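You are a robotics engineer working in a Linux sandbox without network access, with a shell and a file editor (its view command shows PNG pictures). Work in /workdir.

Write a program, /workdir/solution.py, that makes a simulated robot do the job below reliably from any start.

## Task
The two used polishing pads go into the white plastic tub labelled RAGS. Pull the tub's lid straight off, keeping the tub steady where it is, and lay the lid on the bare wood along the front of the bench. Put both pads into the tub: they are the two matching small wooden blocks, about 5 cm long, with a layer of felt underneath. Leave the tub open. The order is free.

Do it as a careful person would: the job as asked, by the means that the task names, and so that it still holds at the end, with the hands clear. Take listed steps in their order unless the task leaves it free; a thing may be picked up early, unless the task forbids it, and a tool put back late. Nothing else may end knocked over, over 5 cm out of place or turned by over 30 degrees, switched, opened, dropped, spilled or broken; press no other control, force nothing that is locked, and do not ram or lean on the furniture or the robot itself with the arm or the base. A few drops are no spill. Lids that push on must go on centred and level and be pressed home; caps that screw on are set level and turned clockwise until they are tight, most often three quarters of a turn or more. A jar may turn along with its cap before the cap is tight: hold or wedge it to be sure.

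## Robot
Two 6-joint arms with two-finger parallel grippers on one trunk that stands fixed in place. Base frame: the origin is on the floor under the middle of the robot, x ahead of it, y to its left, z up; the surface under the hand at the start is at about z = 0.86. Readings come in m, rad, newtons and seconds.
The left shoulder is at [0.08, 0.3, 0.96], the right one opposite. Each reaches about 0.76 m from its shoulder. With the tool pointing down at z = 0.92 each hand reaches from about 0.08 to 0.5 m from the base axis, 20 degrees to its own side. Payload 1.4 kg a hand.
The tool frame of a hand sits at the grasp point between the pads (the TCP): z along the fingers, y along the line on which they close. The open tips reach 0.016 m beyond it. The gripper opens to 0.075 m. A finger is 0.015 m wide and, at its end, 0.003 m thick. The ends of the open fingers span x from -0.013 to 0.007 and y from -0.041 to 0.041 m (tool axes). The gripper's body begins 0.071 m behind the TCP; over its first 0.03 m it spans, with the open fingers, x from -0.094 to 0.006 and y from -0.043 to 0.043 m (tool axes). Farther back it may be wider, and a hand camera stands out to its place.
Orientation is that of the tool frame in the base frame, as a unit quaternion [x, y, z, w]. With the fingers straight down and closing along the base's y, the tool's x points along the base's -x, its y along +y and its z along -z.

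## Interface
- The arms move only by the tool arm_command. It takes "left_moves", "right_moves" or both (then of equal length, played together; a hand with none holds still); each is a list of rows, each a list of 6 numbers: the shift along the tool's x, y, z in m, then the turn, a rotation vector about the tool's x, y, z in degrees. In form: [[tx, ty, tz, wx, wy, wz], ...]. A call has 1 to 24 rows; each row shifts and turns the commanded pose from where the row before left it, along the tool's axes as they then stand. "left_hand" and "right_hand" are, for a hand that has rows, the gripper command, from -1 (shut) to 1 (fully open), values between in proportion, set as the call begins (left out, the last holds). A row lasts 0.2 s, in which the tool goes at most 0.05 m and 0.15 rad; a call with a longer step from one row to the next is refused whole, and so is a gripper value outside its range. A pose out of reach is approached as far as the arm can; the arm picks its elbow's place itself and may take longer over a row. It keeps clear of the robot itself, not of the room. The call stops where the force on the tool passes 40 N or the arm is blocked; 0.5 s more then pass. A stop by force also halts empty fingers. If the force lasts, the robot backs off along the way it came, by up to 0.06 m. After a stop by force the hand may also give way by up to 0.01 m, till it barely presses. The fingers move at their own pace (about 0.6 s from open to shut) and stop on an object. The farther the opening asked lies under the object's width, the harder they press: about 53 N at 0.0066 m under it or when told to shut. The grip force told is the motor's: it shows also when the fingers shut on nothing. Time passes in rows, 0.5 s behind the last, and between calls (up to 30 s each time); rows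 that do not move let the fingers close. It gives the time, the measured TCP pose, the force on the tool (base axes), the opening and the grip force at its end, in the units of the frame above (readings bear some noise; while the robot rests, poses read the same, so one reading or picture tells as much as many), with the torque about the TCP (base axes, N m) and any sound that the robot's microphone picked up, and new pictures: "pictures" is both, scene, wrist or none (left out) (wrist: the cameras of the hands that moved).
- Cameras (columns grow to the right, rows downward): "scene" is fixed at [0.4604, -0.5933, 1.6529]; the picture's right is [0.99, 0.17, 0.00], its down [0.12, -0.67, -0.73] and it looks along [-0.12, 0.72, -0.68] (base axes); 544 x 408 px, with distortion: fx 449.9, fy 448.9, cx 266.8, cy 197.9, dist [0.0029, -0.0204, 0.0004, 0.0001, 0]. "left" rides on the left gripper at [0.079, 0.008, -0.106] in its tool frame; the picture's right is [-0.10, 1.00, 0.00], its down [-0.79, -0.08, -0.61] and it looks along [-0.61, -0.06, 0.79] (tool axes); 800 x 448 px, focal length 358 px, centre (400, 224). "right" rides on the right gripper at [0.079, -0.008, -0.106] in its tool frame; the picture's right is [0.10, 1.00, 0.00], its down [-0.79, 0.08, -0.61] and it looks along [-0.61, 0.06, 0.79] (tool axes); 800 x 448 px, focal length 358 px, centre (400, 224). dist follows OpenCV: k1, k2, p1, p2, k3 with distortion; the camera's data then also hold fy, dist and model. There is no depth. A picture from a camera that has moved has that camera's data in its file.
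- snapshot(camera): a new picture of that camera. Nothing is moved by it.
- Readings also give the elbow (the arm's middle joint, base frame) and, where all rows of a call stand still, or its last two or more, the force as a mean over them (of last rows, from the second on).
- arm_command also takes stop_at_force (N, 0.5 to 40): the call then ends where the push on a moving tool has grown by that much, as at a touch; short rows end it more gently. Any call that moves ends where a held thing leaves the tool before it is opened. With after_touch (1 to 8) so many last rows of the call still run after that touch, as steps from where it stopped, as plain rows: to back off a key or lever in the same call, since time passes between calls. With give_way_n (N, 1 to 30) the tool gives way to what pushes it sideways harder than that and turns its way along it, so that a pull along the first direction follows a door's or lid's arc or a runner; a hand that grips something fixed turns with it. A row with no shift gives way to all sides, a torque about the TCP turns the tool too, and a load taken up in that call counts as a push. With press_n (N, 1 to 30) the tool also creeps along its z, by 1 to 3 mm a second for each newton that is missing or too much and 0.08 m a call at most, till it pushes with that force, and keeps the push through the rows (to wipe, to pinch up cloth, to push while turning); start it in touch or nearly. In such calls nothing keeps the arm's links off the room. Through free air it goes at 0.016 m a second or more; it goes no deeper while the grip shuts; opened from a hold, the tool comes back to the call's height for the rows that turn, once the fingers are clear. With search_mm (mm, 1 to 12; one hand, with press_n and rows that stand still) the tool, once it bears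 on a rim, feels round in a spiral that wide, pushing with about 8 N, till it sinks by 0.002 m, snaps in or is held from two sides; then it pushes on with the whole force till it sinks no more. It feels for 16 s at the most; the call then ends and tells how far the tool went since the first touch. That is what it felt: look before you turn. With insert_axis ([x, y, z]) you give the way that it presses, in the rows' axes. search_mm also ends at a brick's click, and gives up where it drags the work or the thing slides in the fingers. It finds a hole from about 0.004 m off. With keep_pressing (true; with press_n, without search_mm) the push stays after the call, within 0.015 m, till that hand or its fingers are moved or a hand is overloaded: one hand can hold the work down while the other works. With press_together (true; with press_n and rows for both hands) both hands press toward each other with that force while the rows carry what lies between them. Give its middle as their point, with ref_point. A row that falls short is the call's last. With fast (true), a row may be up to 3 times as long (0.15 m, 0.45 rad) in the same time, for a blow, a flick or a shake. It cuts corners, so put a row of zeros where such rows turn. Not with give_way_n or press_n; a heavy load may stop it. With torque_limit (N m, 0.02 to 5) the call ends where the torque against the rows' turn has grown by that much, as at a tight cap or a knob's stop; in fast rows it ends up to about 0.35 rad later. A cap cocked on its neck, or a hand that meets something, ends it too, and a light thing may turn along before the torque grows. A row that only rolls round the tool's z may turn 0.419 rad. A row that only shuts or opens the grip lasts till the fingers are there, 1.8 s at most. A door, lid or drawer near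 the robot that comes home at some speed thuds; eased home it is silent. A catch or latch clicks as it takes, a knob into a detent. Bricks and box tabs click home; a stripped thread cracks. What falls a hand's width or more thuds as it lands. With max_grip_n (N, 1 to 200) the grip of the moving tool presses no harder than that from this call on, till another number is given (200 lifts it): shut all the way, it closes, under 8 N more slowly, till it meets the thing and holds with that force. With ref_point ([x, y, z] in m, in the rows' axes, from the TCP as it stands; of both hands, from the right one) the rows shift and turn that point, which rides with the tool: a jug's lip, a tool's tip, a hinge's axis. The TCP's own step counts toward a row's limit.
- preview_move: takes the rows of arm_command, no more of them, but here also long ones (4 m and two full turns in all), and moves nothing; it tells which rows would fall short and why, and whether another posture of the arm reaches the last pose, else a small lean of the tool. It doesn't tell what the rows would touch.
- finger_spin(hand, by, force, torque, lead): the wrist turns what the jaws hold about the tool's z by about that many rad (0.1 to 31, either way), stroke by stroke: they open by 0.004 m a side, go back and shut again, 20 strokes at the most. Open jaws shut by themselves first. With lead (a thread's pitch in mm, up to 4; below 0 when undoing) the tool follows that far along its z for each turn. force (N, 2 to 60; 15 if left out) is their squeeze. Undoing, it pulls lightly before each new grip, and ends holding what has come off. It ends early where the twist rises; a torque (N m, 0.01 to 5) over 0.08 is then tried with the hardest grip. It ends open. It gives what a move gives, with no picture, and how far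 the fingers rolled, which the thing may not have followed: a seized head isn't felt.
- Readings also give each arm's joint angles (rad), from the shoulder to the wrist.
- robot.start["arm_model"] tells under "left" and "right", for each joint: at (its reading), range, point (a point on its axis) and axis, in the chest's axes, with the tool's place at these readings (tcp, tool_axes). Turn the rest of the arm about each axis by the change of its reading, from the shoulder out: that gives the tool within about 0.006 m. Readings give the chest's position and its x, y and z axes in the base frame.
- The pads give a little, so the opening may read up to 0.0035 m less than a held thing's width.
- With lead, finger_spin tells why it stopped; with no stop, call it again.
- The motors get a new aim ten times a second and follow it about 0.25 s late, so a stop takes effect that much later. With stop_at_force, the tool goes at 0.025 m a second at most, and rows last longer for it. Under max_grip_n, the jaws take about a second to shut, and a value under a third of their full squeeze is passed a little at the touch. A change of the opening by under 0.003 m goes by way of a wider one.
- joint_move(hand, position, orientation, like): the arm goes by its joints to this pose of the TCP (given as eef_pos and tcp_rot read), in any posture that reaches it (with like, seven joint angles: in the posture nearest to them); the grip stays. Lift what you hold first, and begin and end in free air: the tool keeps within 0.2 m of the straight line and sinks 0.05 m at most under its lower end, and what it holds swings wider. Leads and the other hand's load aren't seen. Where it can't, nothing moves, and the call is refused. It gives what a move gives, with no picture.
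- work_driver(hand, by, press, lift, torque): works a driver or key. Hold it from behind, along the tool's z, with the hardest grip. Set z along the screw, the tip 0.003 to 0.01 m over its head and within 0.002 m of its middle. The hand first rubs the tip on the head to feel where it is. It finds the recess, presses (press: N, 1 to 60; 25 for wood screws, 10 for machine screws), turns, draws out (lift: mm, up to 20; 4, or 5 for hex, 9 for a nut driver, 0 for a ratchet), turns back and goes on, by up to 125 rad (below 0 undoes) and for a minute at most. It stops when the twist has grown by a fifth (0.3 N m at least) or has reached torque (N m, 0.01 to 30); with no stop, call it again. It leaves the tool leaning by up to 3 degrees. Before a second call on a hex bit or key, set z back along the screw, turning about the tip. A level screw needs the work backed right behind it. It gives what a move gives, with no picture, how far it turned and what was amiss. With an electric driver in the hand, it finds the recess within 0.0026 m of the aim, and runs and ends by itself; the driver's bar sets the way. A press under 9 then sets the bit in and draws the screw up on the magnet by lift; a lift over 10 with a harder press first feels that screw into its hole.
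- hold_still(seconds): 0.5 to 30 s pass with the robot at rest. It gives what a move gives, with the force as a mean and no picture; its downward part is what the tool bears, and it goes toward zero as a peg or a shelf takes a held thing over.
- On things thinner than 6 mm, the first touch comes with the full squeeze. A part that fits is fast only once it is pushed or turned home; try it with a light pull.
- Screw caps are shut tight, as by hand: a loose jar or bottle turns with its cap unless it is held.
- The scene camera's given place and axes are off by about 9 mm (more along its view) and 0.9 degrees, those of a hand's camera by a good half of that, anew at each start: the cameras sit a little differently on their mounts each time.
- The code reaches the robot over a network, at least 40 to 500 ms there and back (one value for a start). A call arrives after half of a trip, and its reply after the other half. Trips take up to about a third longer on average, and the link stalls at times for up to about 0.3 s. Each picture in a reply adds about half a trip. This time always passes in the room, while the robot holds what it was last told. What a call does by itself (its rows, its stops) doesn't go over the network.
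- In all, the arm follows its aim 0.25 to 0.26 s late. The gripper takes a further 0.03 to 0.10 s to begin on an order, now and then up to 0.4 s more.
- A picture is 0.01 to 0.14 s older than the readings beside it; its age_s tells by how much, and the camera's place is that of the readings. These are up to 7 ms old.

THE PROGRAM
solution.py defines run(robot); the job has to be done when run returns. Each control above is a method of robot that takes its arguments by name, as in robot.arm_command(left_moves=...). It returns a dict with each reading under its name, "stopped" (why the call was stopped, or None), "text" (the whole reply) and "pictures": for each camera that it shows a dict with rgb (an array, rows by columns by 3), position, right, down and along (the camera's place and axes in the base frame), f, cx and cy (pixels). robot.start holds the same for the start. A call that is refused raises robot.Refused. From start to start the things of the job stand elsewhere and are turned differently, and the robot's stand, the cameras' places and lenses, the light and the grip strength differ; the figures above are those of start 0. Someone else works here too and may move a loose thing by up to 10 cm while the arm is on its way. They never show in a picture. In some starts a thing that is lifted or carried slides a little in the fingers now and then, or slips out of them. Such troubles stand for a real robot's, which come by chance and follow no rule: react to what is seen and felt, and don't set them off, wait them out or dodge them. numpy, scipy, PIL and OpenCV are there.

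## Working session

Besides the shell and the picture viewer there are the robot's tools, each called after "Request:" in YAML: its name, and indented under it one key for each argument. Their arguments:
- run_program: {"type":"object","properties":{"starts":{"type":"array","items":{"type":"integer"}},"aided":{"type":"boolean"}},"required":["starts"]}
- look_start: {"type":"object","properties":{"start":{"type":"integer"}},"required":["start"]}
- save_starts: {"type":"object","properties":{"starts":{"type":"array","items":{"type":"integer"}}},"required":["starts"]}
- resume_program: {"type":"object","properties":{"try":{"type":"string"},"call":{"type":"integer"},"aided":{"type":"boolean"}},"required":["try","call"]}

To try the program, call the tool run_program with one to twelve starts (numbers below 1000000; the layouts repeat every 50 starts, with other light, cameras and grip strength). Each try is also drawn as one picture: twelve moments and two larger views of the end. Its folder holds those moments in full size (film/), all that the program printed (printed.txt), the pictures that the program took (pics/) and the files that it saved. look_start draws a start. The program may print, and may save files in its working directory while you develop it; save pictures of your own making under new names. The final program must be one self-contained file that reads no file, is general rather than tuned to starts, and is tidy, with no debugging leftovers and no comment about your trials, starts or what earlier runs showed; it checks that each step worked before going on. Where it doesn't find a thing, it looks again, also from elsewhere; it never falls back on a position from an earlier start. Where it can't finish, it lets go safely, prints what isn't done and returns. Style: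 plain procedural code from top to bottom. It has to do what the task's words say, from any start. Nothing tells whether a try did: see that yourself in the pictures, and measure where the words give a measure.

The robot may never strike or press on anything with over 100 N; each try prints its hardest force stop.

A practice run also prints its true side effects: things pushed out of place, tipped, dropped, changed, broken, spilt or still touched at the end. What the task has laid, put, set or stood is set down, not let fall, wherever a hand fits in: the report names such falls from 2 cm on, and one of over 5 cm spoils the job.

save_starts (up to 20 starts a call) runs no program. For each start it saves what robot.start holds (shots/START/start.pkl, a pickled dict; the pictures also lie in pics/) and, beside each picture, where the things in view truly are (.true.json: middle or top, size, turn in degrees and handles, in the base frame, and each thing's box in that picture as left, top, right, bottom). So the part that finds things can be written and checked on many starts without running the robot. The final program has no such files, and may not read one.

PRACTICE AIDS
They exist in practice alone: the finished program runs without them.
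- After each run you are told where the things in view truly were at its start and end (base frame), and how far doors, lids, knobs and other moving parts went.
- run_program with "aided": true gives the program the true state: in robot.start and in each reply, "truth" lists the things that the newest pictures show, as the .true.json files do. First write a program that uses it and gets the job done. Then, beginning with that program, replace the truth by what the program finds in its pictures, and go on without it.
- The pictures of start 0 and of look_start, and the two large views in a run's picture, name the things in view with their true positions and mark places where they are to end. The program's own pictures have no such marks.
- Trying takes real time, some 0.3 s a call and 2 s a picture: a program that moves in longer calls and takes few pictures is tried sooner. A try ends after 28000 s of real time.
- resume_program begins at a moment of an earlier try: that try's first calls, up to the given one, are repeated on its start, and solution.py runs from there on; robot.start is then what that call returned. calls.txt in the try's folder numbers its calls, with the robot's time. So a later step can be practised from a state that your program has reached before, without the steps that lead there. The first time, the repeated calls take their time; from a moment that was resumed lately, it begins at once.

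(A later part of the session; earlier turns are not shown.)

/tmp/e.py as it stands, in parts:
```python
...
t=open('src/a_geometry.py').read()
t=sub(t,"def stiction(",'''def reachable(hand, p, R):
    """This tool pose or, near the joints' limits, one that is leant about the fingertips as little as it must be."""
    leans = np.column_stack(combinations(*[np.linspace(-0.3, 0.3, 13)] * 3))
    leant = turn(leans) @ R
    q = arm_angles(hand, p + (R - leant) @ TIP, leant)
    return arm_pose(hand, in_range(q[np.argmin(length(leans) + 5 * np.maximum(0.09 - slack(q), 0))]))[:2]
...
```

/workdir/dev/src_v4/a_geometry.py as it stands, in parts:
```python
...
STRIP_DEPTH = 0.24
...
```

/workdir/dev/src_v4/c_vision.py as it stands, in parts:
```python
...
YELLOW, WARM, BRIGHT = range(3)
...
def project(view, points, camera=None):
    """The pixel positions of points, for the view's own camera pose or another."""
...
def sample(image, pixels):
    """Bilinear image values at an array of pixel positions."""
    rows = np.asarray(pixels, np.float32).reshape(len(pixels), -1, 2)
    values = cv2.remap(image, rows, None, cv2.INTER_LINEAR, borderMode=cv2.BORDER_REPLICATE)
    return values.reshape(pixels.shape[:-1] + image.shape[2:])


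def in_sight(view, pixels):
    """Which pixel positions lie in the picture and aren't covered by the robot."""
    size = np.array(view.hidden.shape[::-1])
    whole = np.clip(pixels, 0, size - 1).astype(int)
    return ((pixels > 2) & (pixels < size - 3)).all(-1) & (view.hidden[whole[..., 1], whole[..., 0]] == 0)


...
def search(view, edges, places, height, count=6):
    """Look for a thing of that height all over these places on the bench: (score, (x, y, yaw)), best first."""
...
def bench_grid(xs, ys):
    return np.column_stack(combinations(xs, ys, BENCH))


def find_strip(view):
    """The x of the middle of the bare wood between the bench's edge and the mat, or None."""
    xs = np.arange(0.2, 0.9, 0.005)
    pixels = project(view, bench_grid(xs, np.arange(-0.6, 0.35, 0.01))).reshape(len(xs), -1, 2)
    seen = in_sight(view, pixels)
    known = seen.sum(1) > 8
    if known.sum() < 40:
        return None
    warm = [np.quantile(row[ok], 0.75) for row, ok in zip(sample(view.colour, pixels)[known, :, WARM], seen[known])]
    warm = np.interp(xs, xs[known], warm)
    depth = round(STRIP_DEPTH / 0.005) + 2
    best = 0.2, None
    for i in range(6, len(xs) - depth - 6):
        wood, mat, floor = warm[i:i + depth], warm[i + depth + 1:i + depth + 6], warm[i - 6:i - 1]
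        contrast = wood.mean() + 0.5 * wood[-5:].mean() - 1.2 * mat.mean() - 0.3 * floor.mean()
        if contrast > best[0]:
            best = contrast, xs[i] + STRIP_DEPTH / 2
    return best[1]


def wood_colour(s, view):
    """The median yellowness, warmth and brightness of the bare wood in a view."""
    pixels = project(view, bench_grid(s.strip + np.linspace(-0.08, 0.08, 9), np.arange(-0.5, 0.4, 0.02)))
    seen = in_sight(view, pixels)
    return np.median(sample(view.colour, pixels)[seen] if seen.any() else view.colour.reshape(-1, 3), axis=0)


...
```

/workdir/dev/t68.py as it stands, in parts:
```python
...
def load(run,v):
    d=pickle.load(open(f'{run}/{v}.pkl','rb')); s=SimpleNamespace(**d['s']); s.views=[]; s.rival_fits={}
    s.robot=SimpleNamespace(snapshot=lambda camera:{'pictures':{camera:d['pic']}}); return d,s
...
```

```bash
cd /workdir; ls shots/0 shots/0/pics; python3 -c "
import json;d=json.load(open('shots/0/pics/000_scene.true.json'));print(type(d)); print([ (t['name'],t.get('centre') or t.get('top')) for t in (d if isinstance(d,list) else d['things'])][:30])"; sed -n 1,12p src/c_vision.py; sed -n 322,360p src/c_vision.py; sed -n 66,77p src/c_vision.py; sed -n 268,297p src/c_vision.py
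```

```text
shots/0:
pics
start.pkl

shots/0/pics:
000_left.json
000_left.png
000_left.true.json
000_right.json
000_right.png
000_right.true.json
000_scene.json
000_scene.png
000_scene.true.json
<class 'dict'>
[('white tub', [0.524, 0.17, 0.935]), ('felt oil pad', [0.523, -0.16, 0.874]), ('felt wax pad', [0.426, -0.061, 0.874]), ('white tub lid', [0.524, 0.17, 1.014]), ('oil dish', [0.695, 0.23, 0.874]), ('sanding block', [0.715, 0.32, 0.878]), ('guitar bridge', [0.695, -0.165, 0.869]), ('green buffing compound bar', [0.753, -0.218, 0.871]), ('bone nut blank', [0.735, 0.145, 0.866]), ('steel screw dish', [0.695, -0.065, 0.872]), ('practice fingerboard', [0.745, 0.515, 0.875]), ('D tuning key', [0.799, 0.215, 0.905]), ('A tuning key', [0.799, 0.18, 0.914]), ('fret hammer', [0.775, 0.425, 0.87]), ('low E tuning key', [0.799, 0.145, 0.922]), ('old toothbrush', [0.765, -0.07, 0.871])]


# ---------------------------------------------------------------- pictures

YELLOW, WARM, BRIGHT = range(3)


def camera_pose(picture):
    axes = np.column_stack([picture["right"], picture["down"], picture["along"]])
    return np.array(picture["position"], float), Rotation.from_matrix(axes).as_matrix()


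def wood_colour(s, view):
    """The median yellowness, warmth and brightness of the bare wood in a view."""
    pixels = project(view, bench_grid(s.strip + np.linspace(-0.08, 0.08, 9), np.arange(-0.5, 0.4, 0.02)))
    seen = in_sight(view, pixels)
    return np.median(sample(view.colour, pixels)[seen] if seen.any() else view.colour.reshape(-1, 3), axis=0)


def lidlike(view, wood, places):
    """Which places show white plastic, there and all round."""
    points = places[:, None] + 0.025 * heading(np.arange(6) * np.pi / 3)
    colours = sample(view.colour, project(view, points))
    return ((colours[..., WARM] < 0.5 * wood[WARM]) & (colours[..., BRIGHT] > wood[BRIGHT] - 0.1)).mean(1) > 0.8


def padlike(view, wood, places):
    """Which places show a wooden top and, toward the camera, a wooden side that is darker or yellower."""
    toward = (view.camera[0] - places) * [1, 1, 0]
    toward /= length(toward)[:, None]
    points = places[:, None] + toward[:, None] * np.c_[[0, -0.008, 0.018]] + np.outer([0.027, 0.027, 0.015], UP)
    top, beyond, side = np.moveaxis(sample(view.colour, project(view, points)) - wood, 1, 0)
    wooden = np.min([top[:, WARM], beyond[:, WARM], side[:, WARM]], 0) > -0.3 * wood[WARM]
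    return wooden & (side[:, YELLOW] + 0.5 * (top[:, BRIGHT] - side[:, BRIGHT]) > 0.1)


def find_pads(s, view, places, least):
    """The pads that a view shows at these places on the bench, as (x, y, yaw), the likeliest first."""
    wood = wood_colour(s, view)
    pads = []
    for score, pad in search(view, pad_edges, places[padlike(view, wood, places)], PAD_SIZE[2]):
        on_mat = pad[0] > s.strip + STRIP_DEPTH / 2
        if score > least + 0.1 * on_mat and all(length((pad - other)[:2]) > 0.028 for other in pads):
            pads.append(pad)
    return pads


def hide_tub(view, tub):
    """Mark the pixels that are covered by the tub."""
    loops = [rounded_loop(LID_HALF + 0.004, 0.022, height)[0] for height in (0, TUB_HEIGHT + LID_THICKNESS)]
    pixels = np.clip(project(view, place(on_bench(tub), spin(2, tub[2]), np.vstack(loops))), -4000, 4000)
    cv2.fillConvexPoly(view.hidden, cv2.convexHull(pixels.astype(np.int32)), 1)


# ---------------------------------------------------------------- outlines of the things




def search(view, edges, places, height, count=6):
    """Look for a thing of that height all over these places on the bench: (score, (x, y, yaw)), best first."""
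    maps = edge_maps(view, 4)
    distinct = maps - 0.6 * maps.mean(0)
    places = places[in_sight(view, project(view, places + height / 2 * UP))]
    places = places[np.argsort(places[:, 1])]
    if len(places) < 8:
        return []
    yaws = np.radians(np.arange(0, 180, 12))
    scores = np.vstack([np.column_stack([outline_scores(view, distinct, edges, part, yaw) for yaw in yaws])
                        for part in np.array_split(places, 8)])
    found = []
    for _ in range(count):
        i, j = np.unravel_index(scores.argmax(), scores.shape)
        if scores[i, j] < 0:
            break
        thing = np.r_[places[i, :2], yaws[j]]
        scores[length(places - places[i]) < 0.025] = -1
        fits = []
        for twist in (-0.15, 0, 0.15):
            camera = camera_at(view, thing + [0, 0, twist])
            step = max(rough_fits(view, maps, edges, camera, 0.012, 2, 0, [-0.02, 0, 0.02]), key=lambda fit: fit[0])[1]
            score, step = fit_camera(view, edges, camera, step, (4, 3, 2, 2), (0.06, 0.04))
            fits.append((score, standing_place(view, nudged(camera, step), height / 2)))
        found.append(max(fits, key=lambda fit: fit[0]))
    return sorted(found, key=lambda fit: -fit[0])
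```

```bash
cd /workdir; cat > dev/strips.py <<'E'
import sys, glob, json, pickle, importlib.util, numpy as np, re
from PIL import Image
from types import SimpleNamespace
src=''.join(open(f).read() for f in sorted(glob.glob('/workdir/src/[a-y]_*.py')))
S=SimpleNamespace(); G={}; exec(src,G)
off={'oil dish':0.19,'steel screw dish':0.19,'guitar bridge':0.19,'sanding block':0.21,'practice fingerboard':0.24,'bone nut blank':0.23}
truth={}; mat_end={}
for d in glob.glob('/workdir/shots/*'):
    n=int(d.split('/')[-1])
    for f in glob.glob(d+'/pics/*.true.json'):
        for t in json.load(open(f))['things']:
            if t['name'] in off: truth[n%50]=round(t['centre'][0]-off[t['name']],3)
            if t['name']=='oil dish': mat_end[n%50]=t['centre'][1]
def load(png):
    p=json.load(open(png[:-4]+'.json')); p['rgb']=np.array(Image.open(png).convert('RGB')); return p
def cases():
    out={}
    for d in sorted(glob.glob('/workdir/runs/*_start*'))+sorted(glob.glob('/workdir/shots/*')):
        n=int(re.search(r'(\d+)$',d).group(1))
        f=d+'/pics/000_scene.png'
        try: open(f).close(); out[n]=f
        except OSError: pass
    return out
st=pickle.load(open('/workdir/shots/0/start.pkl','rb'))
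def view_of(f):
    v=G['make_view'](load(f))
    s=SimpleNamespace(reading=st,load={'left':(),'right':()})
    G['hide_robot'](s,v,'scene',2)
    return v
if __name__=='__main__':
    print(len(truth), sorted(set(truth.values())), sorted(set(mat_end.values())))
    errs={}
    for n,f in sorted(cases().items()):
        x=G['find_strip'](view_of(f))
        errs[n]=None if x is None else x-truth[n%50]
    e=np.array([v for v in errs.values() if v is not None])
    print(len(errs), 'none', [n for n,v in errs.items() if v is None], 'mean %.4f sd %.4f'%(e.mean(),e.std()))
    print({n:round(v,3) for n,v in errs.items() if v is not None and abs(v)>0.025})
E
python3 dev/strips.py
```

```text
50 [0.455, 0.505, 0.605] [0.13, 0.18, 0.23, 0.28]
175 none [257] mean 0.0031 sd 0.0157
{5: np.float64(0.025), 11: np.float64(-0.03), 28: np.float64(0.025), 31: np.float64(0.025), 53: np.float64(0.03), 72: np.float64(0.045), 77: np.float64(0.025), 78: np.float64(0.03), 94: np.float64(0.025), 126: np.float64(0.025), 135: np.float64(0.035), 245: np.float64(0.025), 262: np.float64(0.04), 271: np.float64(0.125), 1037: np.float64(0.025)}
```

```bash
cd /workdir; cat > dev/strips2.py <<'E'
from strips import *
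import matplotlib
E
cat > dev/strips2.py <<'E'
from strips import *
globals().update({k:v for k,v in G.items() if not k.startswith('__')})
C=cases()
tubs={}
for d in glob.glob('/workdir/shots/*'):
    n=int(d.split('/')[-1])
    for t in json.load(open(d+'/pics/000_scene.true.json'))['things']:
        if t['name']=='white tub': tubs[n%50]=t['centre']
def prof(view):
    xs = np.arange(0.2, 0.9, 0.005)
    pixels = project(view, bench_grid(xs, np.arange(-0.6, 0.3, 0.01))).reshape(len(xs), -1, 2)
    seen=in_sight(view,pixels); col=sample(view.colour,pixels)
    return xs,seen,col
if __name__=='__main__':
    D={}
    for n,f in sorted(C.items()):
        v=view_of(f); D[n]=(prof(v),truth[n%50],v.camera[0])
    pickle.dump(D,open('/tmp/strips.pkl','wb'))
    cams=np.array([d[2] for d in D.values()])
    print(np.percentile(cams,[0,10,50,90,100],axis=0).round(2))
    res=[]
    for n,((xs,seen,col),t,cam) in D.items():
        both=seen[4:]&seen[:-4]
        rise=np.where(both,col[4:,:,WARM]-col[:-4,:,WARM],0)
        steps=rise.sum(1)/(both.sum(1)+10)
        x=xs[2:-2]
        nf=np.abs(x-(t-0.12))<0.06; nb=np.abs(x-(t+0.12))<0.06
        i=np.where(nf,steps,-9).argmax(); j=np.where(nb,-steps,-9).argmax()
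        res.append((n,cam[0],x[i]-(t-0.12),steps[i],both[i].sum(),x[j]-(t+0.12),-steps[j],both[j].sum()))
    r=np.array(res); np.set_printoptions(precision=3,suppress=True,linewidth=200)
    print(np.percentile(r[:,1:],[0,2,10,50,90,98,100],axis=0))
    w=r[:,5]-r[:,2]; ok=(r[:,3]>0.15)&(r[:,6]>0.15)
    print('width-0.24',np.percentile(w[ok],[0,2,10,50,90,98,100]))
    print(r[(r[:,6]<0.35)|(r[:,3]<0.15)|(np.abs(w-0.01)>0.025)])
E
cd dev; python3 strips2.py
```

```text
[[-0.21 -0.86  1.49]
 [ 0.11 -0.53  1.54]
 [ 0.73  0.19  1.67]
 [ 1.    0.58  1.77]
 [ 1.33  0.75  2.07]]
[[-0.206 -0.055  0.069 16.    -0.025  0.072  6.   ]
 [-0.009 -0.05   0.143 26.    -0.013  0.217  9.   ]
 [ 0.112 -0.03   0.213 34.4   -0.005  0.299 37.   ]
 [ 0.728 -0.01   0.329 50.     0.01   0.497 54.   ]
 [ 0.998  0.005  0.414 61.     0.025  0.553 79.6  ]
 [ 1.114  0.015  0.451 66.04   0.035  0.566 88.56 ]
 [ 1.332  0.04   0.569 69.     0.055  0.585 90.   ]]
width-0.24 [0.005 0.005 0.01  0.02  0.04  0.048 0.07 ]
[[   3.       0.203   -0.05     0.27    48.      -0.01     0.286   53.   ]
 [   5.       0.152   -0.01     0.177   54.       0.03     0.302   53.   ]
 [   9.       0.079   -0.035    0.29    44.      -0.005    0.33    53.   ]
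 [  10.       0.184   -0.05     0.183   47.       0.02     0.466   57.   ]
 [  16.      -0.006   -0.025    0.349   64.       0.01     0.269   46.   ]
 [  20.       0.021   -0.035    0.35    54.      -0.005    0.308   55.   ]
 [  25.       0.272   -0.005    0.34    44.       0.015    0.286   51.   ]
 [  28.       0.214   -0.01     0.225   38.       0.03     0.395   59.   ]
 [  30.       1.016   -0.005    0.321   55.      -0.005    0.073    8.   ]
 [  31.       0.143   -0.005    0.39    48.       0.03     0.352   61.   ]
 [  32.       0.268   -0.01     0.325   42.       0.025    0.363   79.   ]
 [  41.       0.115   -0.05     0.137   47.       0.       0.338   52.   ]
 [  43.       0.189   -0.02     0.197   58.       0.02     0.322   53.   ]
 [  49.       0.24    -0.035    0.209   57.       0.005    0.347   63.   ]
 [  53.       0.25    -0.01     0.266   37.       0.035    0.341   80.   ]
 [  63.       0.186   -0.015    0.241   32.       0.02     0.215   54.   ]
 [  68.       0.847    0.005    0.414   58.       0.015    0.072    7.   ]
 [  75.       0.059   -0.01     0.265   55.       0.025    0.262   52.   ]
 [  77.       0.214   -0.02     0.245   43.       0.035    0.297   66.   ]
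 [  78.       0.069   -0.005    0.383   38.       0.035    0.309   54.   ]
 [  89.       0.145   -0.015    0.278   50.       0.02     0.334   58.   ]
 [ 107.      -0.012   -0.015    0.427   42.       0.025    0.304   54.   ]
 [ 122.       0.164   -0.025    0.131   36.       0.02     0.48    56.   ]
 [ 129.       0.904    0.01     0.438   52.       0.015    0.159    6.   ]
 [ 135.      -0.206   -0.01     0.438   42.       0.04     0.315   51.   ]
 [ 238.       0.263   -0.02     0.258   42.       0.02     0.37    71.   ]
 [ 240.       0.135   -0.02     0.15    52.       0.02     0.27    55.   ]
 [ 249.       0.173   -0.03     0.176   50.       0.01     0.342   56.   ]
 [ 252.       0.046   -0.02     0.205   40.       0.02     0.3     53.   ]
 [ 254.       1.109    0.01     0.336   57.       0.015    0.319    9.   ]
 [ 256.       0.086   -0.04     0.328   57.      -0.005    0.26    54.   ]
 [ 257.       1.044    0.005    0.266   59.       0.01     0.219   22.   ]
 [ 258.       0.008   -0.025    0.281   48.       0.01     0.353   53.   ]
 [ 260.       0.213   -0.045    0.183   44.      -0.005    0.447   59.   ]
 [ 261.       0.928   -0.005    0.324   52.       0.01     0.292    9.   ]
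 [ 262.       0.097    0.01     0.288   40.       0.05     0.282   90.   ]
 [ 265.       0.141   -0.035    0.134   64.       0.       0.346   53.   ]
 [ 266.       0.078   -0.035    0.331   68.       0.       0.298   53.   ]
 [ 269.       0.245   -0.03     0.287   48.       0.01     0.403   66.   ]
 [ 272.       0.11    -0.015    0.347   51.       0.025    0.497   59.   ]
 [ 273.       0.133   -0.025    0.265   60.       0.01     0.287   54.   ]
 [ 275.       0.226   -0.025    0.352   55.       0.005    0.292   52.   ]
 [ 283.      -0.1     -0.035    0.25    50.       0.005    0.342   50.   ]
 [ 289.       0.188   -0.05     0.174   50.       0.015    0.317   57.   ]
 [1037.      -0.034   -0.01     0.559   50.       0.03     0.378   58.   ]
 [1040.       0.012   -0.055    0.069   48.      -0.02     0.236   50.   ]
 [1042.       0.226   -0.04     0.202   57.       0.005    0.322   61.   ]]
```

```bash
cd /workdir/dev; cat > strips3.py <<'E'
import pickle, numpy as np, cv2
from scipy.ndimage import maximum_filter1d
np.set_printoptions(precision=3,suppress=True,linewidth=200)
D=pickle.load(open('/tmp/strips.pkl','rb'))
def scores(xs,seen,col,wf,ww,damp,depth=51,broad=1):
    warm=col[...,1]
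    both=seen[4:]&seen[:-4]
    steps=np.where(both,warm[4:]-warm[:-4],0).sum(1)/(both.sum(1)+damp)
    rows=((warm*seen).sum(1)/(seen.sum(1)+damp))[2:-2]
    wood=np.convolve(rows,np.ones(depth+1)/(depth+1),'valid')
    front=maximum_filter1d(steps,broad)
    return xs[2:-2][depth:]-0.128, wf*front[:-depth]-steps[depth:]+ww*wood
for wf,ww,damp,depth,broad in [(0.5,0,10,51,1),(0.5,1,10,51,1),(0.5,0.5,10,51,1),(1,1,10,51,1),(0.7,1,5,51,1),(0.7,0.5,5,51,1),(0.5,1,5,51,5),(0.7,2,5,51,1),(0.5,1,3,50,1)]:
    R=[]
    for n,((xs,seen,col),t,cam) in D.items():
        x,sc=scores(xs,seen,col,wf,ww,damp,depth,broad)
        e=x[sc.argmax()]-t
        R.append((n,e,sc.max(),sc[np.abs(x-t)<0.045].max()-sc[np.abs(x-t)>0.06].max()))
    R=np.array(R)
    print((wf,ww,damp,depth,broad),'mean %.4f sd %.4f'%(R[:,1].mean(),R[:,1].std()),'range',R[:,1].min().round(3),R[:,1].max().round(3),'score',np.sort(R[:,2])[:3],'margin',np.sort(R[:,3])[:4],R[np.argsort(R[:,3])[:4],0])
E
python3 strips3.py
```

```text
(0.5, 0, 10, 51, 1) mean 0.0032 sd 0.0250 range -0.033 0.287 score [0.161 0.195 0.211] margin [-0.028  0.007  0.009  0.014] [ 273.  266. 1040.    5.]
(0.5, 1, 10, 51, 1) mean 0.0007 sd 0.0146 range -0.093 0.047 score [0.709 0.746 0.75 ] margin [-0.021  0.022  0.065  0.068] [1040.   75.  240.    3.]
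(0.5, 0.5, 10, 51, 1) mean 0.0013 sd 0.0128 range -0.033 0.047 score [0.46  0.463 0.482] margin [0.008 0.071 0.081 0.084] [1040.   75.  273.    3.]
(1, 1, 10, 51, 1) mean -0.0019 sd 0.0175 range -0.123 0.047 score [0.747 0.761 0.775] margin [-0.094 -0.003  0.017  0.019] [1040.   41.  249.  240.]
(0.7, 1, 5, 51, 1) mean -0.0006 sd 0.0146 range -0.093 0.047 score [0.8   0.824 0.827] margin [-0.055  0.046  0.049  0.074] [1040.   75.  240.  283.]
(0.7, 0.5, 5, 51, 1) mean 0.0001 sd 0.0151 range -0.093 0.047 score [0.505 0.514 0.523] margin [-0.025  0.075  0.078  0.081] [1040.   75.  240.    3.]
(0.5, 1, 5, 51, 5) mean 0.0013 sd 0.0120 range -0.033 0.047 score [0.836 0.861 0.893] margin [0.002 0.077 0.11  0.155] [1040.  240.   75.  277.]
(0.7, 2, 5, 51, 1) mean -0.0017 sd 0.0156 range -0.093 0.047 score [1.356 1.377 1.388] margin [-0.115 -0.008  0.023  0.029] [1040.  240.   75.   41.]
(0.5, 1, 3, 50, 1) mean 0.0003 sd 0.0147 range -0.093 0.047 score [0.834 0.837 0.856] margin [-0.045  0.034  0.08   0.082] [1040.   75.    3.    5.]
```

```bash
cd /workdir/dev; cat > strips3.py <<'E'
import pickle, numpy as np, cv2, itertools, warnings
warnings.simplefilter('ignore')
np.set_printoptions(precision=3,suppress=True,linewidth=200)
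D=pickle.load(open('/tmp/strips.pkl','rb'))
ys=np.arange(-0.6,0.3,0.01)
def old(xs,seen,col,q,ymax,least,wf,wm,we):
    seen=seen&(ys<ymax)
    known=seen.sum(1)>least
    if known.sum()<30: return xs[:1],np.array([-9.])
    warm=[np.quantile(row[ok],q) for row,ok in zip(col[known,:,1],seen[known])]
    warm=np.interp(xs,xs[known],warm); depth=50
    I=np.arange(6,len(xs)-depth-6); sc=[]
    for i in I:
        wood, mat, floor = warm[i:i + depth], warm[i + depth + 1:i + depth + 6], warm[i - 6:i - 1]
        sc.append(wood.mean() + we * wood[-5:].mean() - wm * mat.mean() - wf * floor.mean())
    return xs[I]+0.12,np.array(sc)
out=[]
for par in itertools.product([0.5,0.6,0.75],[0.1,0.2,0.3],[3,8],[0.3,0.5],[1.2],[0.5]):
    R=[]
    for n,((xs,seen,col),t,cam) in D.items():
        x,sc=old(xs,seen,col,*par)
        e=x[sc.argmax()]-t
        near=np.abs(x-t)<0.045; far=np.abs(x-t)>0.06
        R.append((n,e,sc.max(),(sc[near].max() if near.any() else -9)-sc[far].max()))
    R=np.array(R)
    print(par,'sd %.4f'%(R[:,1].std()),'range',R[:,1].min().round(3),R[:,1].max().round(3),'score',np.sort(R[:,2])[:3],'margin',np.sort(R[:,3])[:4],R[np.argsort(R[:,3])[:4],0].astype(int))
E
python3 strips3.py
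```

```text
(0.5, 0.1, 3, 0.3, 1.2, 0.5) sd 0.0125 range -0.035 0.045 score [0.127 0.147 0.157] margin [0.025 0.043 0.047 0.078] [ 25 269 273  30]
(0.5, 0.1, 3, 0.5, 1.2, 0.5) sd 0.0191 range -0.155 0.045 score [0.044 0.072 0.095] margin [-0.037 -0.003  0.021  0.035] [273 269  25  30]
(0.5, 0.1, 8, 0.3, 1.2, 0.5) sd 0.0127 range -0.035 0.045 score [0.129 0.144 0.154] margin [0.025 0.043 0.047 0.079] [ 25 269 273  56]
(0.5, 0.1, 8, 0.5, 1.2, 0.5) sd 0.0191 range -0.155 0.045 score [0.046 0.068 0.072] margin [-0.037 -0.003  0.021  0.037] [273 269  25  30]
(0.5, 0.2, 3, 0.3, 1.2, 0.5) sd 0.0170 range -0.15 0.045 score [0.078 0.1   0.144] margin [-0.119  0.025  0.054  0.07 ] [277  25  30  68]
(0.5, 0.2, 3, 0.5, 1.2, 0.5) sd 0.0170 range -0.15 0.045 score [-0.003  0.035  0.066] margin [-0.143  0.011  0.02   0.029] [277  30  25 273]
(0.5, 0.2, 8, 0.3, 1.2, 0.5) sd 0.0170 range -0.15 0.045 score [0.096 0.127 0.144] margin [-0.119  0.025  0.071  0.097] [277  25  30  68]
(0.5, 0.2, 8, 0.5, 1.2, 0.5) sd 0.0170 range -0.15 0.045 score [0.014 0.062 0.066] margin [-0.143  0.02   0.029  0.029] [277  25  30 273]
(0.5, 0.3, 3, 0.3, 1.2, 0.5) sd 0.0225 range -0.15 0.045 score [0.195 0.25  0.253] margin [-0.204 -0.196 -0.17   0.022] [1047  277   47   25]
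(0.5, 0.3, 3, 0.5, 1.2, 0.5) sd 0.0227 range -0.15 0.045 score [0.106 0.173 0.185] margin [-0.235 -0.214 -0.211  0.009] [1047   47  277   25]
(0.5, 0.3, 8, 0.3, 1.2, 0.5) sd 0.0225 range -0.15 0.045 score [0.09  0.196 0.229] margin [-0.204 -0.196 -0.17   0.022] [1047  277   47   25]
(0.5, 0.3, 8, 0.5, 1.2, 0.5) sd 0.0227 range -0.15 0.045 score [0.025 0.116 0.152] margin [-0.235 -0.214 -0.211  0.009] [1047   47  277   25]
(0.6, 0.1, 3, 0.3, 1.2, 0.5) sd 0.0127 range -0.035 0.045 score [0.133 0.154 0.162] margin [0.092 0.123 0.13  0.18 ] [ 30 129  68 262]
(0.6, 0.1, 3, 0.5, 1.2, 0.5) sd 0.0128 range -0.035 0.045 score [0.048 0.078 0.098] margin [0.056 0.083 0.133 0.157] [ 30 129  68 262]
(0.6, 0.1, 8, 0.3, 1.2, 0.5) sd 0.0128 range -0.035 0.045 score [0.134 0.145 0.158] margin [0.093 0.106 0.115 0.13 ] [ 30  35 129 261]
(0.6, 0.1, 8, 0.5, 1.2, 0.5) sd 0.0129 range -0.035 0.045 score [0.049 0.069 0.074] margin [0.056 0.074 0.107 0.113] [ 30 129  35 261]
(0.6, 0.2, 3, 0.3, 1.2, 0.5) sd 0.0124 range -0.03 0.045 score [0.082 0.098 0.099] margin [0.004 0.055 0.063 0.072] [277  30 129  68]
(0.6, 0.2, 3, 0.5, 1.2, 0.5) sd 0.0170 range -0.15 0.045 score [-0.001  0.02   0.035] margin [-0.026  0.015  0.021  0.071] [277  30 129  68]
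(0.6, 0.2, 8, 0.3, 1.2, 0.5) sd 0.0124 range -0.03 0.045 score [0.095 0.125 0.132] margin [0.004 0.068 0.09  0.105] [277  30 129  68]
(0.6, 0.2, 8, 0.5, 1.2, 0.5) sd 0.0170 range -0.15 0.045 score [0.011 0.047 0.068] margin [-0.026  0.028  0.048  0.104] [277  30 129  68]
(0.6, 0.3, 3, 0.3, 1.2, 0.5) sd 0.0199 range -0.145 0.045 score [0.201 0.254 0.282] margin [-0.115 -0.104  0.133  0.183] [277  47  72 262]
(0.6, 0.3, 3, 0.5, 1.2, 0.5) sd 0.0201 range -0.145 0.045 score [0.11  0.188 0.2  ] margin [-0.169 -0.137  0.149  0.161] [ 47 277  39 262]
(0.6, 0.3, 8, 0.3, 1.2, 0.5) sd 0.0199 range -0.145 0.045 score [0.106 0.215 0.243] margin [-0.115 -0.104  0.084  0.133] [277  47  68  72]
(0.6, 0.3, 8, 0.5, 1.2, 0.5) sd 0.0201 range -0.145 0.045 score [0.04  0.133 0.165] margin [-0.169 -0.137  0.083  0.149] [ 47 277  68  39]
(0.75, 0.1, 3, 0.3, 1.2, 0.5) sd 0.0129 range -0.03 0.045 score [0.142 0.154 0.172] margin [0.097 0.133 0.134 0.139] [ 30 129  68 262]
(0.75, 0.1, 3, 0.5, 1.2, 0.5) sd 0.0127 range -0.03 0.045 score [0.056 0.077 0.108] margin [0.077 0.09  0.097 0.099] [ 30  75 262 283]
(0.75, 0.1, 8, 0.3, 1.2, 0.5) sd 0.0130 range -0.03 0.045 score [0.14  0.153 0.162] margin [0.094 0.101 0.126 0.132] [ 30  35 261 129]
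(0.75, 0.1, 8, 0.5, 1.2, 0.5) sd 0.0129 range -0.03 0.045 score [0.054 0.076 0.077] margin [0.075 0.09  0.097 0.099] [ 30  75 262 283]
(0.75, 0.2, 3, 0.3, 1.2, 0.5) sd 0.0127 range -0.03 0.045 score [0.096 0.109 0.113] margin [0.075 0.075 0.082 0.148] [ 68  30 129 262]
(0.75, 0.2, 3, 0.5, 1.2, 0.5) sd 0.0127 range -0.03 0.045 score [0.008 0.033 0.043] margin [0.042 0.045 0.078 0.09 ] [ 30 129  68  75]
(0.75, 0.2, 8, 0.3, 1.2, 0.5) sd 0.0127 range -0.03 0.045 score [0.082 0.118 0.121] margin [0.061 0.087 0.087 0.148] [ 30 129  68 262]
(0.75, 0.2, 8, 0.5, 1.2, 0.5) sd 0.0127 range -0.03 0.045 score [-0.006  0.038  0.055] margin [0.028 0.05  0.089 0.09 ] [ 30 129  68  75]
(0.75, 0.3, 3, 0.3, 1.2, 0.5) sd 0.0126 range -0.03 0.045 score [0.221 0.264 0.31 ] margin [0.13  0.148 0.177 0.208] [ 72 262 271 257]
(0.75, 0.3, 3, 0.5, 1.2, 0.5) sd 0.0126 range -0.03 0.045 score [0.129 0.191 0.224] margin [0.088 0.105 0.123 0.128] [  75  262  283 1040]
(0.75, 0.3, 8, 0.3, 1.2, 0.5) sd 0.0126 range -0.03 0.045 score [0.126 0.244 0.264] margin [0.095 0.13  0.148 0.175] [ 68  72 262 271]
(0.75, 0.3, 8, 0.5, 1.2, 0.5) sd 0.0127 range -0.03 0.045 score [0.059 0.159 0.184] margin [0.088 0.097 0.105 0.123] [ 75  68 262 283]
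```

```bash
cd /workdir/dev; cat > strips3.py <<'E'
import pickle, numpy as np, cv2, itertools, warnings
from numpy.lib.stride_tricks import sliding_window_view
warnings.simplefilter('ignore')
np.set_printoptions(precision=3,suppress=True,linewidth=200)
D=pickle.load(open('/tmp/strips.pkl','rb'))
ys=np.arange(-0.6,0.3,0.01)
def new(xs,seen,col,wf,damp,k,gap,pw):
    depth=50
    warm=sliding_window_view(np.where(seen,col[...,1],np.nan),depth+2*k+gap+1,axis=0)
    floor,wood,mat=warm[...,:k],warm[...,k+gap:-k-1],warm[...,-k:]
    whole=np.nanmean(wood,-1)
    back=np.minimum(whole,wood[...,-k:].mean(-1))-mat.mean(-1)
    front=np.minimum(whole,wood[...,:k].mean(-1))-floor.mean(-1)
    f=lambda v: np.nansum(np.maximum(v,0)**pw,1)/(np.isfinite(v).sum(1)+damp)
    return xs[k+gap:][:len(warm)]+0.12,f(back)+wf*f(front)
if __name__=='__main__':
  for par in itertools.product([0.3,0.5,0.8],[5,15],[4,6],[0,1],[1,2]):
    R=[]
    for n,((xs,seen,col),t,cam) in D.items():
        x,sc=new(xs,seen,col,*par)
        e=x[sc.argmax()]-t
        near=np.abs(x-t)<0.045; far=np.abs(x-t)>0.06
        R.append((n,e,sc.max(),1-sc[far].max()/sc[near].max()))
    R=np.array(R)
    if np.sort(R[:,3])[0]>0.15: print(par,'m %.4f sd %.4f'%(R[:,1].mean(),R[:,1].std()),'range',R[:,1].min().round(3),R[:,1].max().round(3),'score',np.sort(R[:,2])[:3],'margin',np.sort(R[:,3])[:4],R[np.argsort(R[:,3])[:4],0].astype(int))
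E
python3 strips3.py
```

```text
(0.3, 15, 4, 0, 1) m 0.0013 sd 0.0124 range -0.035 0.045 score [0.067 0.07  0.072] margin [0.166 0.261 0.358 0.375] [277 129 271  47]
(0.3, 15, 4, 1, 1) m 0.0015 sd 0.0124 range -0.035 0.045 score [0.069 0.077 0.078] margin [0.199 0.293 0.374 0.38 ] [277 129  47 271]
(0.3, 15, 4, 1, 2) m 0.0017 sd 0.0125 range -0.035 0.045 score [0.031 0.038 0.038] margin [0.163 0.259 0.278 0.409] [129 277 271 257]
(0.3, 15, 6, 0, 2) m 0.0014 sd 0.0125 range -0.035 0.045 score [0.029 0.035 0.036] margin [0.155 0.183 0.289 0.34 ] [277 271 132  25]
(0.3, 15, 6, 1, 2) m 0.0017 sd 0.0125 range -0.035 0.045 score [0.033 0.039 0.04 ] margin [0.165 0.227 0.334 0.364] [277 271 132  25]
(0.5, 5, 4, 1, 1) m 0.0012 sd 0.0123 range -0.035 0.045 score [0.132 0.152 0.156] margin [0.17  0.195 0.207 0.291] [129 277 271  47]
(0.5, 15, 4, 0, 1) m 0.0011 sd 0.0125 range -0.035 0.045 score [0.102 0.116 0.119] margin [0.173 0.261 0.345 0.371] [ 277  129   47 1047]
(0.5, 15, 4, 1, 1) m 0.0013 sd 0.0124 range -0.035 0.045 score [0.113 0.129 0.129] margin [0.226 0.293 0.342 0.361] [ 277  129   47 1047]
(0.5, 15, 4, 1, 2) m 0.0016 sd 0.0126 range -0.035 0.045 score [0.052 0.062 0.063] margin [0.163 0.267 0.364 0.409] [129 277 271 257]
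(0.5, 15, 6, 0, 2) m 0.0012 sd 0.0126 range -0.035 0.045 score [0.049 0.058 0.06 ] margin [0.16  0.273 0.367 0.378] [277 271  25 132]
(0.5, 15, 6, 1, 2) m 0.0014 sd 0.0125 range -0.035 0.045 score [0.054 0.065 0.067] margin [0.176 0.317 0.365 0.377] [ 277  271 1047 1040]
(0.8, 15, 4, 0, 1) m 0.0004 sd 0.0127 range -0.035 0.045 score [0.163 0.186 0.191] margin [0.19  0.261 0.267 0.299] [ 277  129 1047   47]
(0.8, 15, 4, 1, 1) m 0.0009 sd 0.0125 range -0.035 0.045 score [0.181 0.206 0.206] margin [0.263 0.284 0.293 0.303] [ 277 1047  129   47]
(0.8, 15, 4, 1, 2) m 0.0014 sd 0.0126 range -0.035 0.045 score [0.083 0.093 0.096] margin [0.163 0.277 0.33  0.409] [ 129  277 1040  257]
(0.8, 15, 6, 0, 2) m 0.0008 sd 0.0127 range -0.035 0.045 score [0.078 0.088 0.093] margin [0.168 0.276 0.348 0.377] [ 277 1040 1047  256]
(0.8, 15, 6, 1, 1) m 0.0001 sd 0.0130 range -0.035 0.045 score [0.186 0.199 0.211] margin [0.154 0.19  0.201 0.214] [1047    3  277   75]
(0.8, 15, 6, 1, 2) m 0.0013 sd 0.0126 range -0.035 0.045 score [0.087 0.088 0.103] margin [0.193 0.225 0.321 0.332] [ 277 1040 1047  256]
```

```bash
cd /workdir/dev; cat > strips4.py <<'E'
from strips import *
from strips3 import new, D
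globals().update({k:v for k,v in G.items() if not k.startswith('__')})
C=cases()
rows=[]
for n in [277,129,1047,271,262,72,1040,257]:
    v=view_of(C[n]); rgb=load(C[n])['rgb'].astype(np.float32)
    xs=np.arange(0.2,0.9,0.003); ys=np.arange(-0.7,0.6,0.003)
    px=project(v,bench_grid(xs,ys)).reshape(len(xs),-1,2)
    im=sample(rgb,px); im[~in_sight(v,px)]*=0.25; im=np.clip(im*1.5,0,255).astype(np.uint8).copy()
    t=truth[n%50]; x,sc=new(*D[n][0],0.8,15,4,1,1)
    for xx in (t-0.12,t+0.12): cv2.line(im,(0,int((xx-0.2)/0.003)),(30,int((xx-0.2)/0.003)),(0,255,0),1)
    pts=np.column_stack([433-sc*200,(x+0.12-0.2)/0.003]).astype(np.int32); cv2.polylines(im,[pts],False,(0,255,255),1)
    cv2.putText(im,str(n),(5,15),0,0.5,(255,255,0)); rows.append(im)
Image.fromarray(np.vstack([np.hstack(rows[:4]),np.hstack(rows[4:])])).save('rect.png')
E
python3 strips4.py
```

```text
(no output)
```

View /workdir/dev/rect.png

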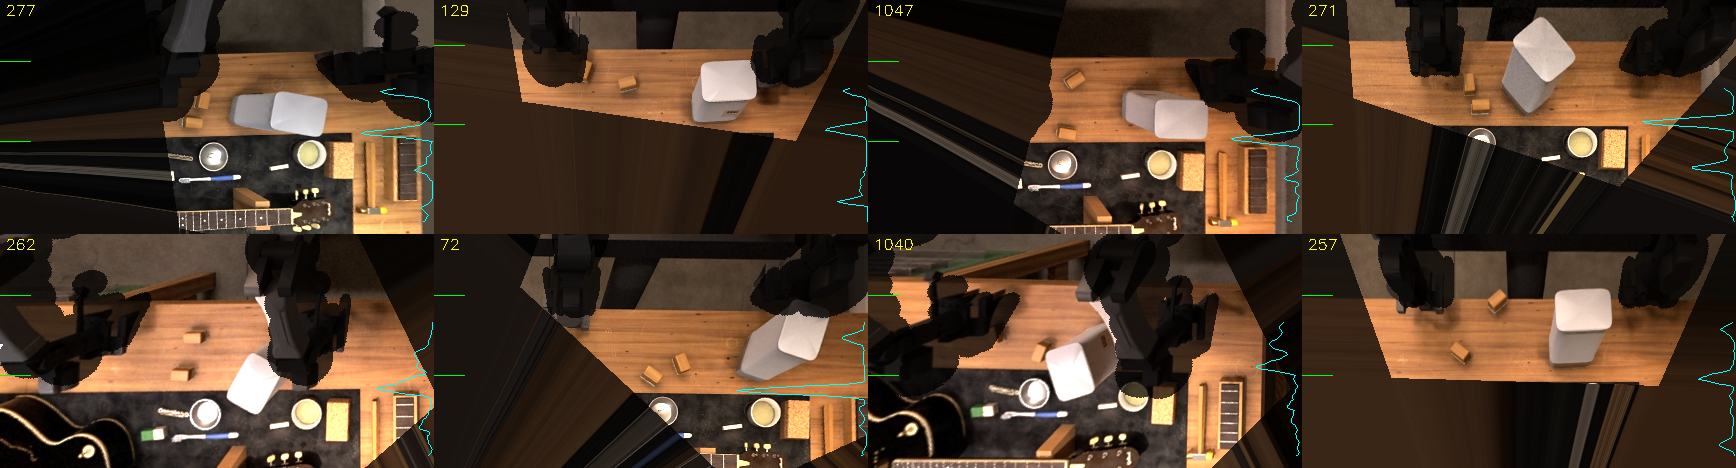

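```bash
cd /workdir/dev; cat > strips3.py <<'E'
import pickle, numpy as np, cv2, itertools, warnings
from numpy.lib.stride_tricks import sliding_window_view
warnings.simplefilter('ignore')
np.set_printoptions(precision=3,suppress=True,linewidth=200)
D=pickle.load(open('/tmp/strips.pkl','rb'))
def new(xs,seen,col,wf,damp,k,bw,pw):
    depth=51
    w=sliding_window_view(np.where(seen[...,None],col[...,1:]*[1,bw],np.nan),depth+2*k+1,axis=0)
    floor,wood,mat=w[...,:k],w[...,k+1:-k-1],w[...,-k:]
    whole=np.nanmean(wood,-1)
    back=(np.minimum(whole,wood[...,-k:].mean(-1))-mat.mean(-1)).min(-1)
    front=(np.minimum(whole,wood[...,:k].mean(-1))-floor.mean(-1)).min(-1)
    f=lambda v: np.nansum(np.maximum(v,0)**pw,1)/(np.isfinite(v).sum(1)+damp)
    return xs[k+1:][:len(w)]+0.12,f(back)+wf*f(front)
if __name__=='__main__':
  for par in itertools.product([0.5,0.8,1],[15,40],[3,4],[0.6,1],[1]):
    R=[]
    for n,((xs,seen,col),t,cam) in D.items():
        x,sc=new(xs,seen,col,*par)
        e=x[sc.argmax()]-t
        near=np.abs(x-t)<0.05; far=np.abs(x-t)>0.065
        R.append((n,e,sc.max(),1-sc[far].max()/sc[near].max(),sc[far].max()))
    R=np.array(R)
    if np.sort(R[:,3])[0]>0.3: print(par,'m %.4f sd %.4f'%(R[:,1].mean(),R[:,1].std()),'range',R[:,1].min().round(3),R[:,1].max().round(3),'score',np.sort(R[:,2])[:3],'rival',R[:,4].max().round(3),'margin',np.sort(R[:,3])[:4],R[np.argsort(R[:,3])[:4],0].astype(int))
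E
python3 strips3.py
```

```text
(0.5, 15, 3, 0.6, 1) m 0.0011 sd 0.0124 range -0.035 0.045 score [0.077 0.089 0.09 ] rival 0.147 margin [0.322 0.434 0.502 0.551] [129 271 257  68]
(0.5, 15, 3, 1, 1) m 0.0013 sd 0.0125 range -0.035 0.045 score [0.093 0.11  0.113] rival 0.16 margin [0.462 0.474 0.588 0.628] [129 271 257 132]
(0.5, 15, 4, 0.6, 1) m 0.0008 sd 0.0124 range -0.035 0.045 score [0.076 0.091 0.091] rival 0.156 margin [0.313 0.34  0.499 0.535] [129 271 257  68]
(0.5, 15, 4, 1, 1) m 0.0010 sd 0.0125 range -0.035 0.045 score [0.094 0.114 0.115] rival 0.169 margin [0.413 0.449 0.593 0.593] [271 129 132 257]
(0.5, 40, 3, 0.6, 1) m 0.0011 sd 0.0124 range -0.035 0.045 score [0.055 0.065 0.067] rival 0.078 margin [0.301 0.462 0.537 0.544] [129 257  68 261]
(0.5, 40, 3, 1, 1) m 0.0013 sd 0.0125 range -0.035 0.045 score [0.068 0.082 0.082] rival 0.085 margin [0.445 0.565 0.618 0.618] [129 257 261  68]
(0.5, 40, 4, 1, 1) m 0.0011 sd 0.0126 range -0.035 0.045 score [0.07  0.084 0.084] rival 0.086 margin [0.432 0.561 0.582 0.596] [129 254 257 271]
(0.8, 15, 3, 0.6, 1) m 0.0010 sd 0.0125 range -0.035 0.045 score [0.118 0.142 0.144] rival 0.147 margin [0.327 0.477 0.516 0.551] [129 257 271  68]
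(0.8, 15, 3, 1, 1) m 0.0012 sd 0.0126 range -0.035 0.045 score [0.146 0.176 0.18 ] rival 0.16 margin [0.467 0.562 0.577 0.626] [129 271 257 261]
(0.8, 15, 4, 0.6, 1) m 0.0007 sd 0.0125 range -0.035 0.045 score [0.121 0.145 0.146] rival 0.156 margin [0.319 0.447 0.468 0.499] [129 271 254 257]
(0.8, 15, 4, 1, 1) m 0.0008 sd 0.0127 range -0.035 0.045 score [0.15  0.182 0.184] rival 0.169 margin [0.455 0.519 0.561 0.593] [129 271 254 257]
(0.8, 40, 3, 0.6, 1) m 0.0011 sd 0.0125 range -0.035 0.045 score [0.088 0.104 0.107] rival 0.081 margin [0.307 0.462 0.493 0.497] [129 257 261 254]
(0.8, 40, 3, 1, 1) m 0.0012 sd 0.0126 range -0.035 0.045 score [0.108 0.131 0.131] rival 0.085 margin [0.451 0.565 0.582 0.583] [129 257 261 254]
(0.8, 40, 4, 1, 1) m 0.0008 sd 0.0126 range -0.035 0.045 score [0.111 0.134 0.135] rival 0.086 margin [0.438 0.561 0.582 0.608] [129 254 257  68]
(1, 15, 3, 0.6, 1) m 0.0008 sd 0.0125 range -0.035 0.045 score [0.147 0.178 0.18 ] rival 0.147 margin [0.329 0.477 0.527 0.535] [129 257 261 254]
(1, 15, 3, 1, 1) m 0.0009 sd 0.0127 range -0.035 0.045 score [0.182 0.193 0.199] rival 0.16 margin [0.468 0.577 0.606 0.609] [129 257 271 261]
(1, 15, 4, 0.6, 1) m 0.0004 sd 0.0125 range -0.035 0.045 score [0.152 0.181 0.183] rival 0.156 margin [0.321 0.468 0.499 0.501] [129 254 257 271]
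(1, 15, 4, 1, 1) m 0.0004 sd 0.0128 range -0.035 0.045 score [0.187 0.198 0.2  ] rival 0.169 margin [0.457 0.561 0.57  0.593] [129 254 271 257]
(1, 40, 3, 0.6, 1) m 0.0009 sd 0.0126 range -0.035 0.045 score [0.11 0.13 0.13] rival 0.101 margin [0.309 0.462 0.473 0.497] [129 257 261 254]
(1, 40, 3, 1, 1) m 0.0011 sd 0.0127 range -0.035 0.045 score [0.136 0.14  0.142] rival 0.101 margin [0.452 0.565 0.568 0.583] [129 257 261 254]
(1, 40, 4, 0.6, 1) m 0.0006 sd 0.0126 range -0.035 0.045 score [0.113 0.129 0.132] rival 0.108 margin [0.3   0.468 0.484 0.519] [129 254 257   6]
(1, 40, 4, 1, 1) m 0.0006 sd 0.0128 range -0.035 0.045 score [0.139 0.139 0.145] rival 0.108 margin [0.44  0.561 0.582 0.608] [129 254 257  68]
```

```bash
cd /workdir; python3 - <<'E'
import re
p='src/c_vision.py'; t=open(p).read()
a=t.index('def find_strip(view):'); b=t.index('def wood_colour(')
t=t[:a]+'''def find_strip(view):
    """The x of the middle of the bare wood, or None; the floor before it and the mat behind are colder and darker."""
    xs = np.arange(0.2, 0.9, 0.005)
    pixels = project(view, bench_grid(xs, np.arange(-0.6, 0.3, 0.01))).reshape(len(xs), -1, 2)
    seen, colours = in_sight(view, pixels), sample(view.colour, pixels)[..., [WARM, BRIGHT]]
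    depth = round(STRIP_DEPTH / 0.005) + 1
    best = 0.09, None
    for first in range(4, len(xs) - depth - 3):
        rows = first + np.arange(depth)
        wood = (colours[rows] * seen[rows, :, None]).sum(0) / np.maximum(seen[rows].sum(0), 1)[:, None]
        contrast = 0
        for weight, edge, beyond in ((0.8, rows[:3], rows[:3] - 4), (1, rows[-3:], rows[-3:] + 4)):
            known = seen[edge].all(0) & seen[beyond].all(0)
            drop = (np.minimum(wood, colours[edge].mean(0)) - colours[beyond].mean(0)).min(-1)
            contrast += weight * np.maximum(drop[known], 0).sum() / (known.sum() + 40)
        if contrast > best[0]:
            best = contrast, xs[first] + STRIP_DEPTH / 2
    return best[1]


'''+t[b:]
open(p,'w').write(t)
E
cd dev; python3 strips.py
```

```text
50 [0.455, 0.505, 0.605] [0.13, 0.18, 0.23, 0.28]
175 none [] mean 0.0053 sd 0.0126
{5: np.float64(0.03), 11: np.float64(-0.03), 28: np.float64(0.03), 31: np.float64(0.03), 53: np.float64(0.03), 72: np.float64(0.045), 74: np.float64(0.025), 75: np.float64(0.025), 77: np.float64(0.03), 78: np.float64(0.03), 94: np.float64(0.03), 107: np.float64(0.025), 126: np.float64(0.025), 135: np.float64(0.035), 245: np.float64(0.035), 262: np.float64(0.045), 272: np.float64(0.025), 1037: np.float64(0.03), 1038: np.float64(0.025)}
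```

Request:
save_starts:
  starts: [2000,2001,2002,2003,2004,2005,2006,2007,2008,2009,2010,2011,2012,2013,2014,2015,2016,2017,2018,2019]

```text
shots/2000: start.pkl, pics/000_scene.true.json, pics/000_right.true.json, pics/000_left.true.json
shots/2001: start.pkl, pics/000_scene.true.json, pics/000_right.true.json, pics/000_left.true.json
shots/2002: start.pkl, pics/000_scene.true.json, pics/000_right.true.json, pics/000_left.true.json
shots/2003: start.pkl, pics/000_scene.true.json, pics/000_right.true.json, pics/000_left.true.json
shots/2004: start.pkl, pics/000_scene.true.json, pics/000_right.true.json, pics/000_left.true.json
shots/2005: start.pkl, pics/000_scene.true.json, pics/000_right.true.json, pics/000_left.true.json
shots/2006: start.pkl, pics/000_scene.true.json, pics/000_right.true.json, pics/000_left.true.json
shots/2007: start.pkl, pics/000_scene.true.json, pics/000_right.true.json, pics/000_left.true.json
shots/2008: start.pkl, pics/000_scene.true.json, pics/000_right.true.json, pics/000_left.true.json
shots/2009: start.pkl, pics/000_scene.true.json, pics/000_right.true.json, pics/000_left.true.json
shots/2010: start.pkl, pics/000_scene.true.json, pics/000_right.true.json, pics/000_left.true.json
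shots/2011: start.pkl, pics/000_scene.true.json, pics/000_right.true.json, pics/000_left.true.json
shots/2012: start.pkl, pics/000_scene.true.json, pics/000_right.true.json, pics/000_left.true.json
shots/2013: start.pkl, pics/000_scene.true.json, pics/000_right.true.json, pics/000_left.true.json
shots/2014: start.pkl, pics/000_scene.true.json, pics/000_right.true.json, pics/000_left.true.json
shots/2015: start.pkl, pics/000_scene.true.json, pics/000_right.true.json, pics/000_left.true.json
shots/2016: start.pkl, pics/000_scene.true.json, pics/000_right.true.json, pics/000_left.true.json
shots/2017: start.pkl, pics/000_scene.true.json, pics/000_right.true.json, pics/000_left.true.json
shots/2018: start.pkl, pics/000_scene.true.json, pics/000_right.true.json, pics/000_left.true.json
shots/2019: start.pkl, pics/000_scene.true.json, pics/000_right.true.json, pics/000_left.true.json
```

Request:
save_starts:
  starts: [2020,2021,2022,2023,2024,2025,2026,2027,2028,2029,2030,2031,2032,2033,2034,2035,2036,2037,2038,2039]

```text
shots/2020: start.pkl, pics/000_scene.true.json, pics/000_right.true.json, pics/000_left.true.json
shots/2021: start.pkl, pics/000_scene.true.json, pics/000_right.true.json, pics/000_left.true.json
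shots/2022: start.pkl, pics/000_scene.true.json, pics/000_right.true.json, pics/000_left.true.json
shots/2023: start.pkl, pics/000_scene.true.json, pics/000_right.true.json, pics/000_left.true.json
shots/2024: start.pkl, pics/000_scene.true.json, pics/000_right.true.json, pics/000_left.true.json
shots/2025: start.pkl, pics/000_scene.true.json, pics/000_right.true.json, pics/000_left.true.json
shots/2026: start.pkl, pics/000_scene.true.json, pics/000_right.true.json, pics/000_left.true.json
shots/2027: start.pkl, pics/000_scene.true.json, pics/000_right.true.json, pics/000_left.true.json
shots/2028: start.pkl, pics/000_scene.true.json, pics/000_right.true.json, pics/000_left.true.json
shots/2029: start.pkl, pics/000_scene.true.json, pics/000_right.true.json, pics/000_left.true.json
shots/2030: start.pkl, pics/000_scene.true.json, pics/000_right.true.json, pics/000_left.true.json
shots/2031: start.pkl, pics/000_scene.true.json, pics/000_right.true.json, pics/000_left.true.json
shots/2032: start.pkl, pics/000_scene.true.json, pics/000_right.true.json, pics/000_left.true.json
shots/2033: start.pkl, pics/000_scene.true.json, pics/000_right.true.json, pics/000_left.true.json
shots/2034: start.pkl, pics/000_scene.true.json, pics/000_right.true.json, pics/000_left.true.json
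shots/2035: start.pkl, pics/000_scene.true.json, pics/000_right.true.json, pics/000_left.true.json
shots/2036: start.pkl, pics/000_scene.true.json, pics/000_right.true.json, pics/000_left.true.json
shots/2037: start.pkl, pics/000_scene.true.json, pics/000_right.true.json, pics/000_left.true.json
shots/2038: start.pkl, pics/000_scene.true.json, pics/000_right.true.json, pics/000_left.true.json
shots/2039: start.pkl, pics/000_scene.true.json, pics/000_right.true.json, pics/000_left.true.json
```

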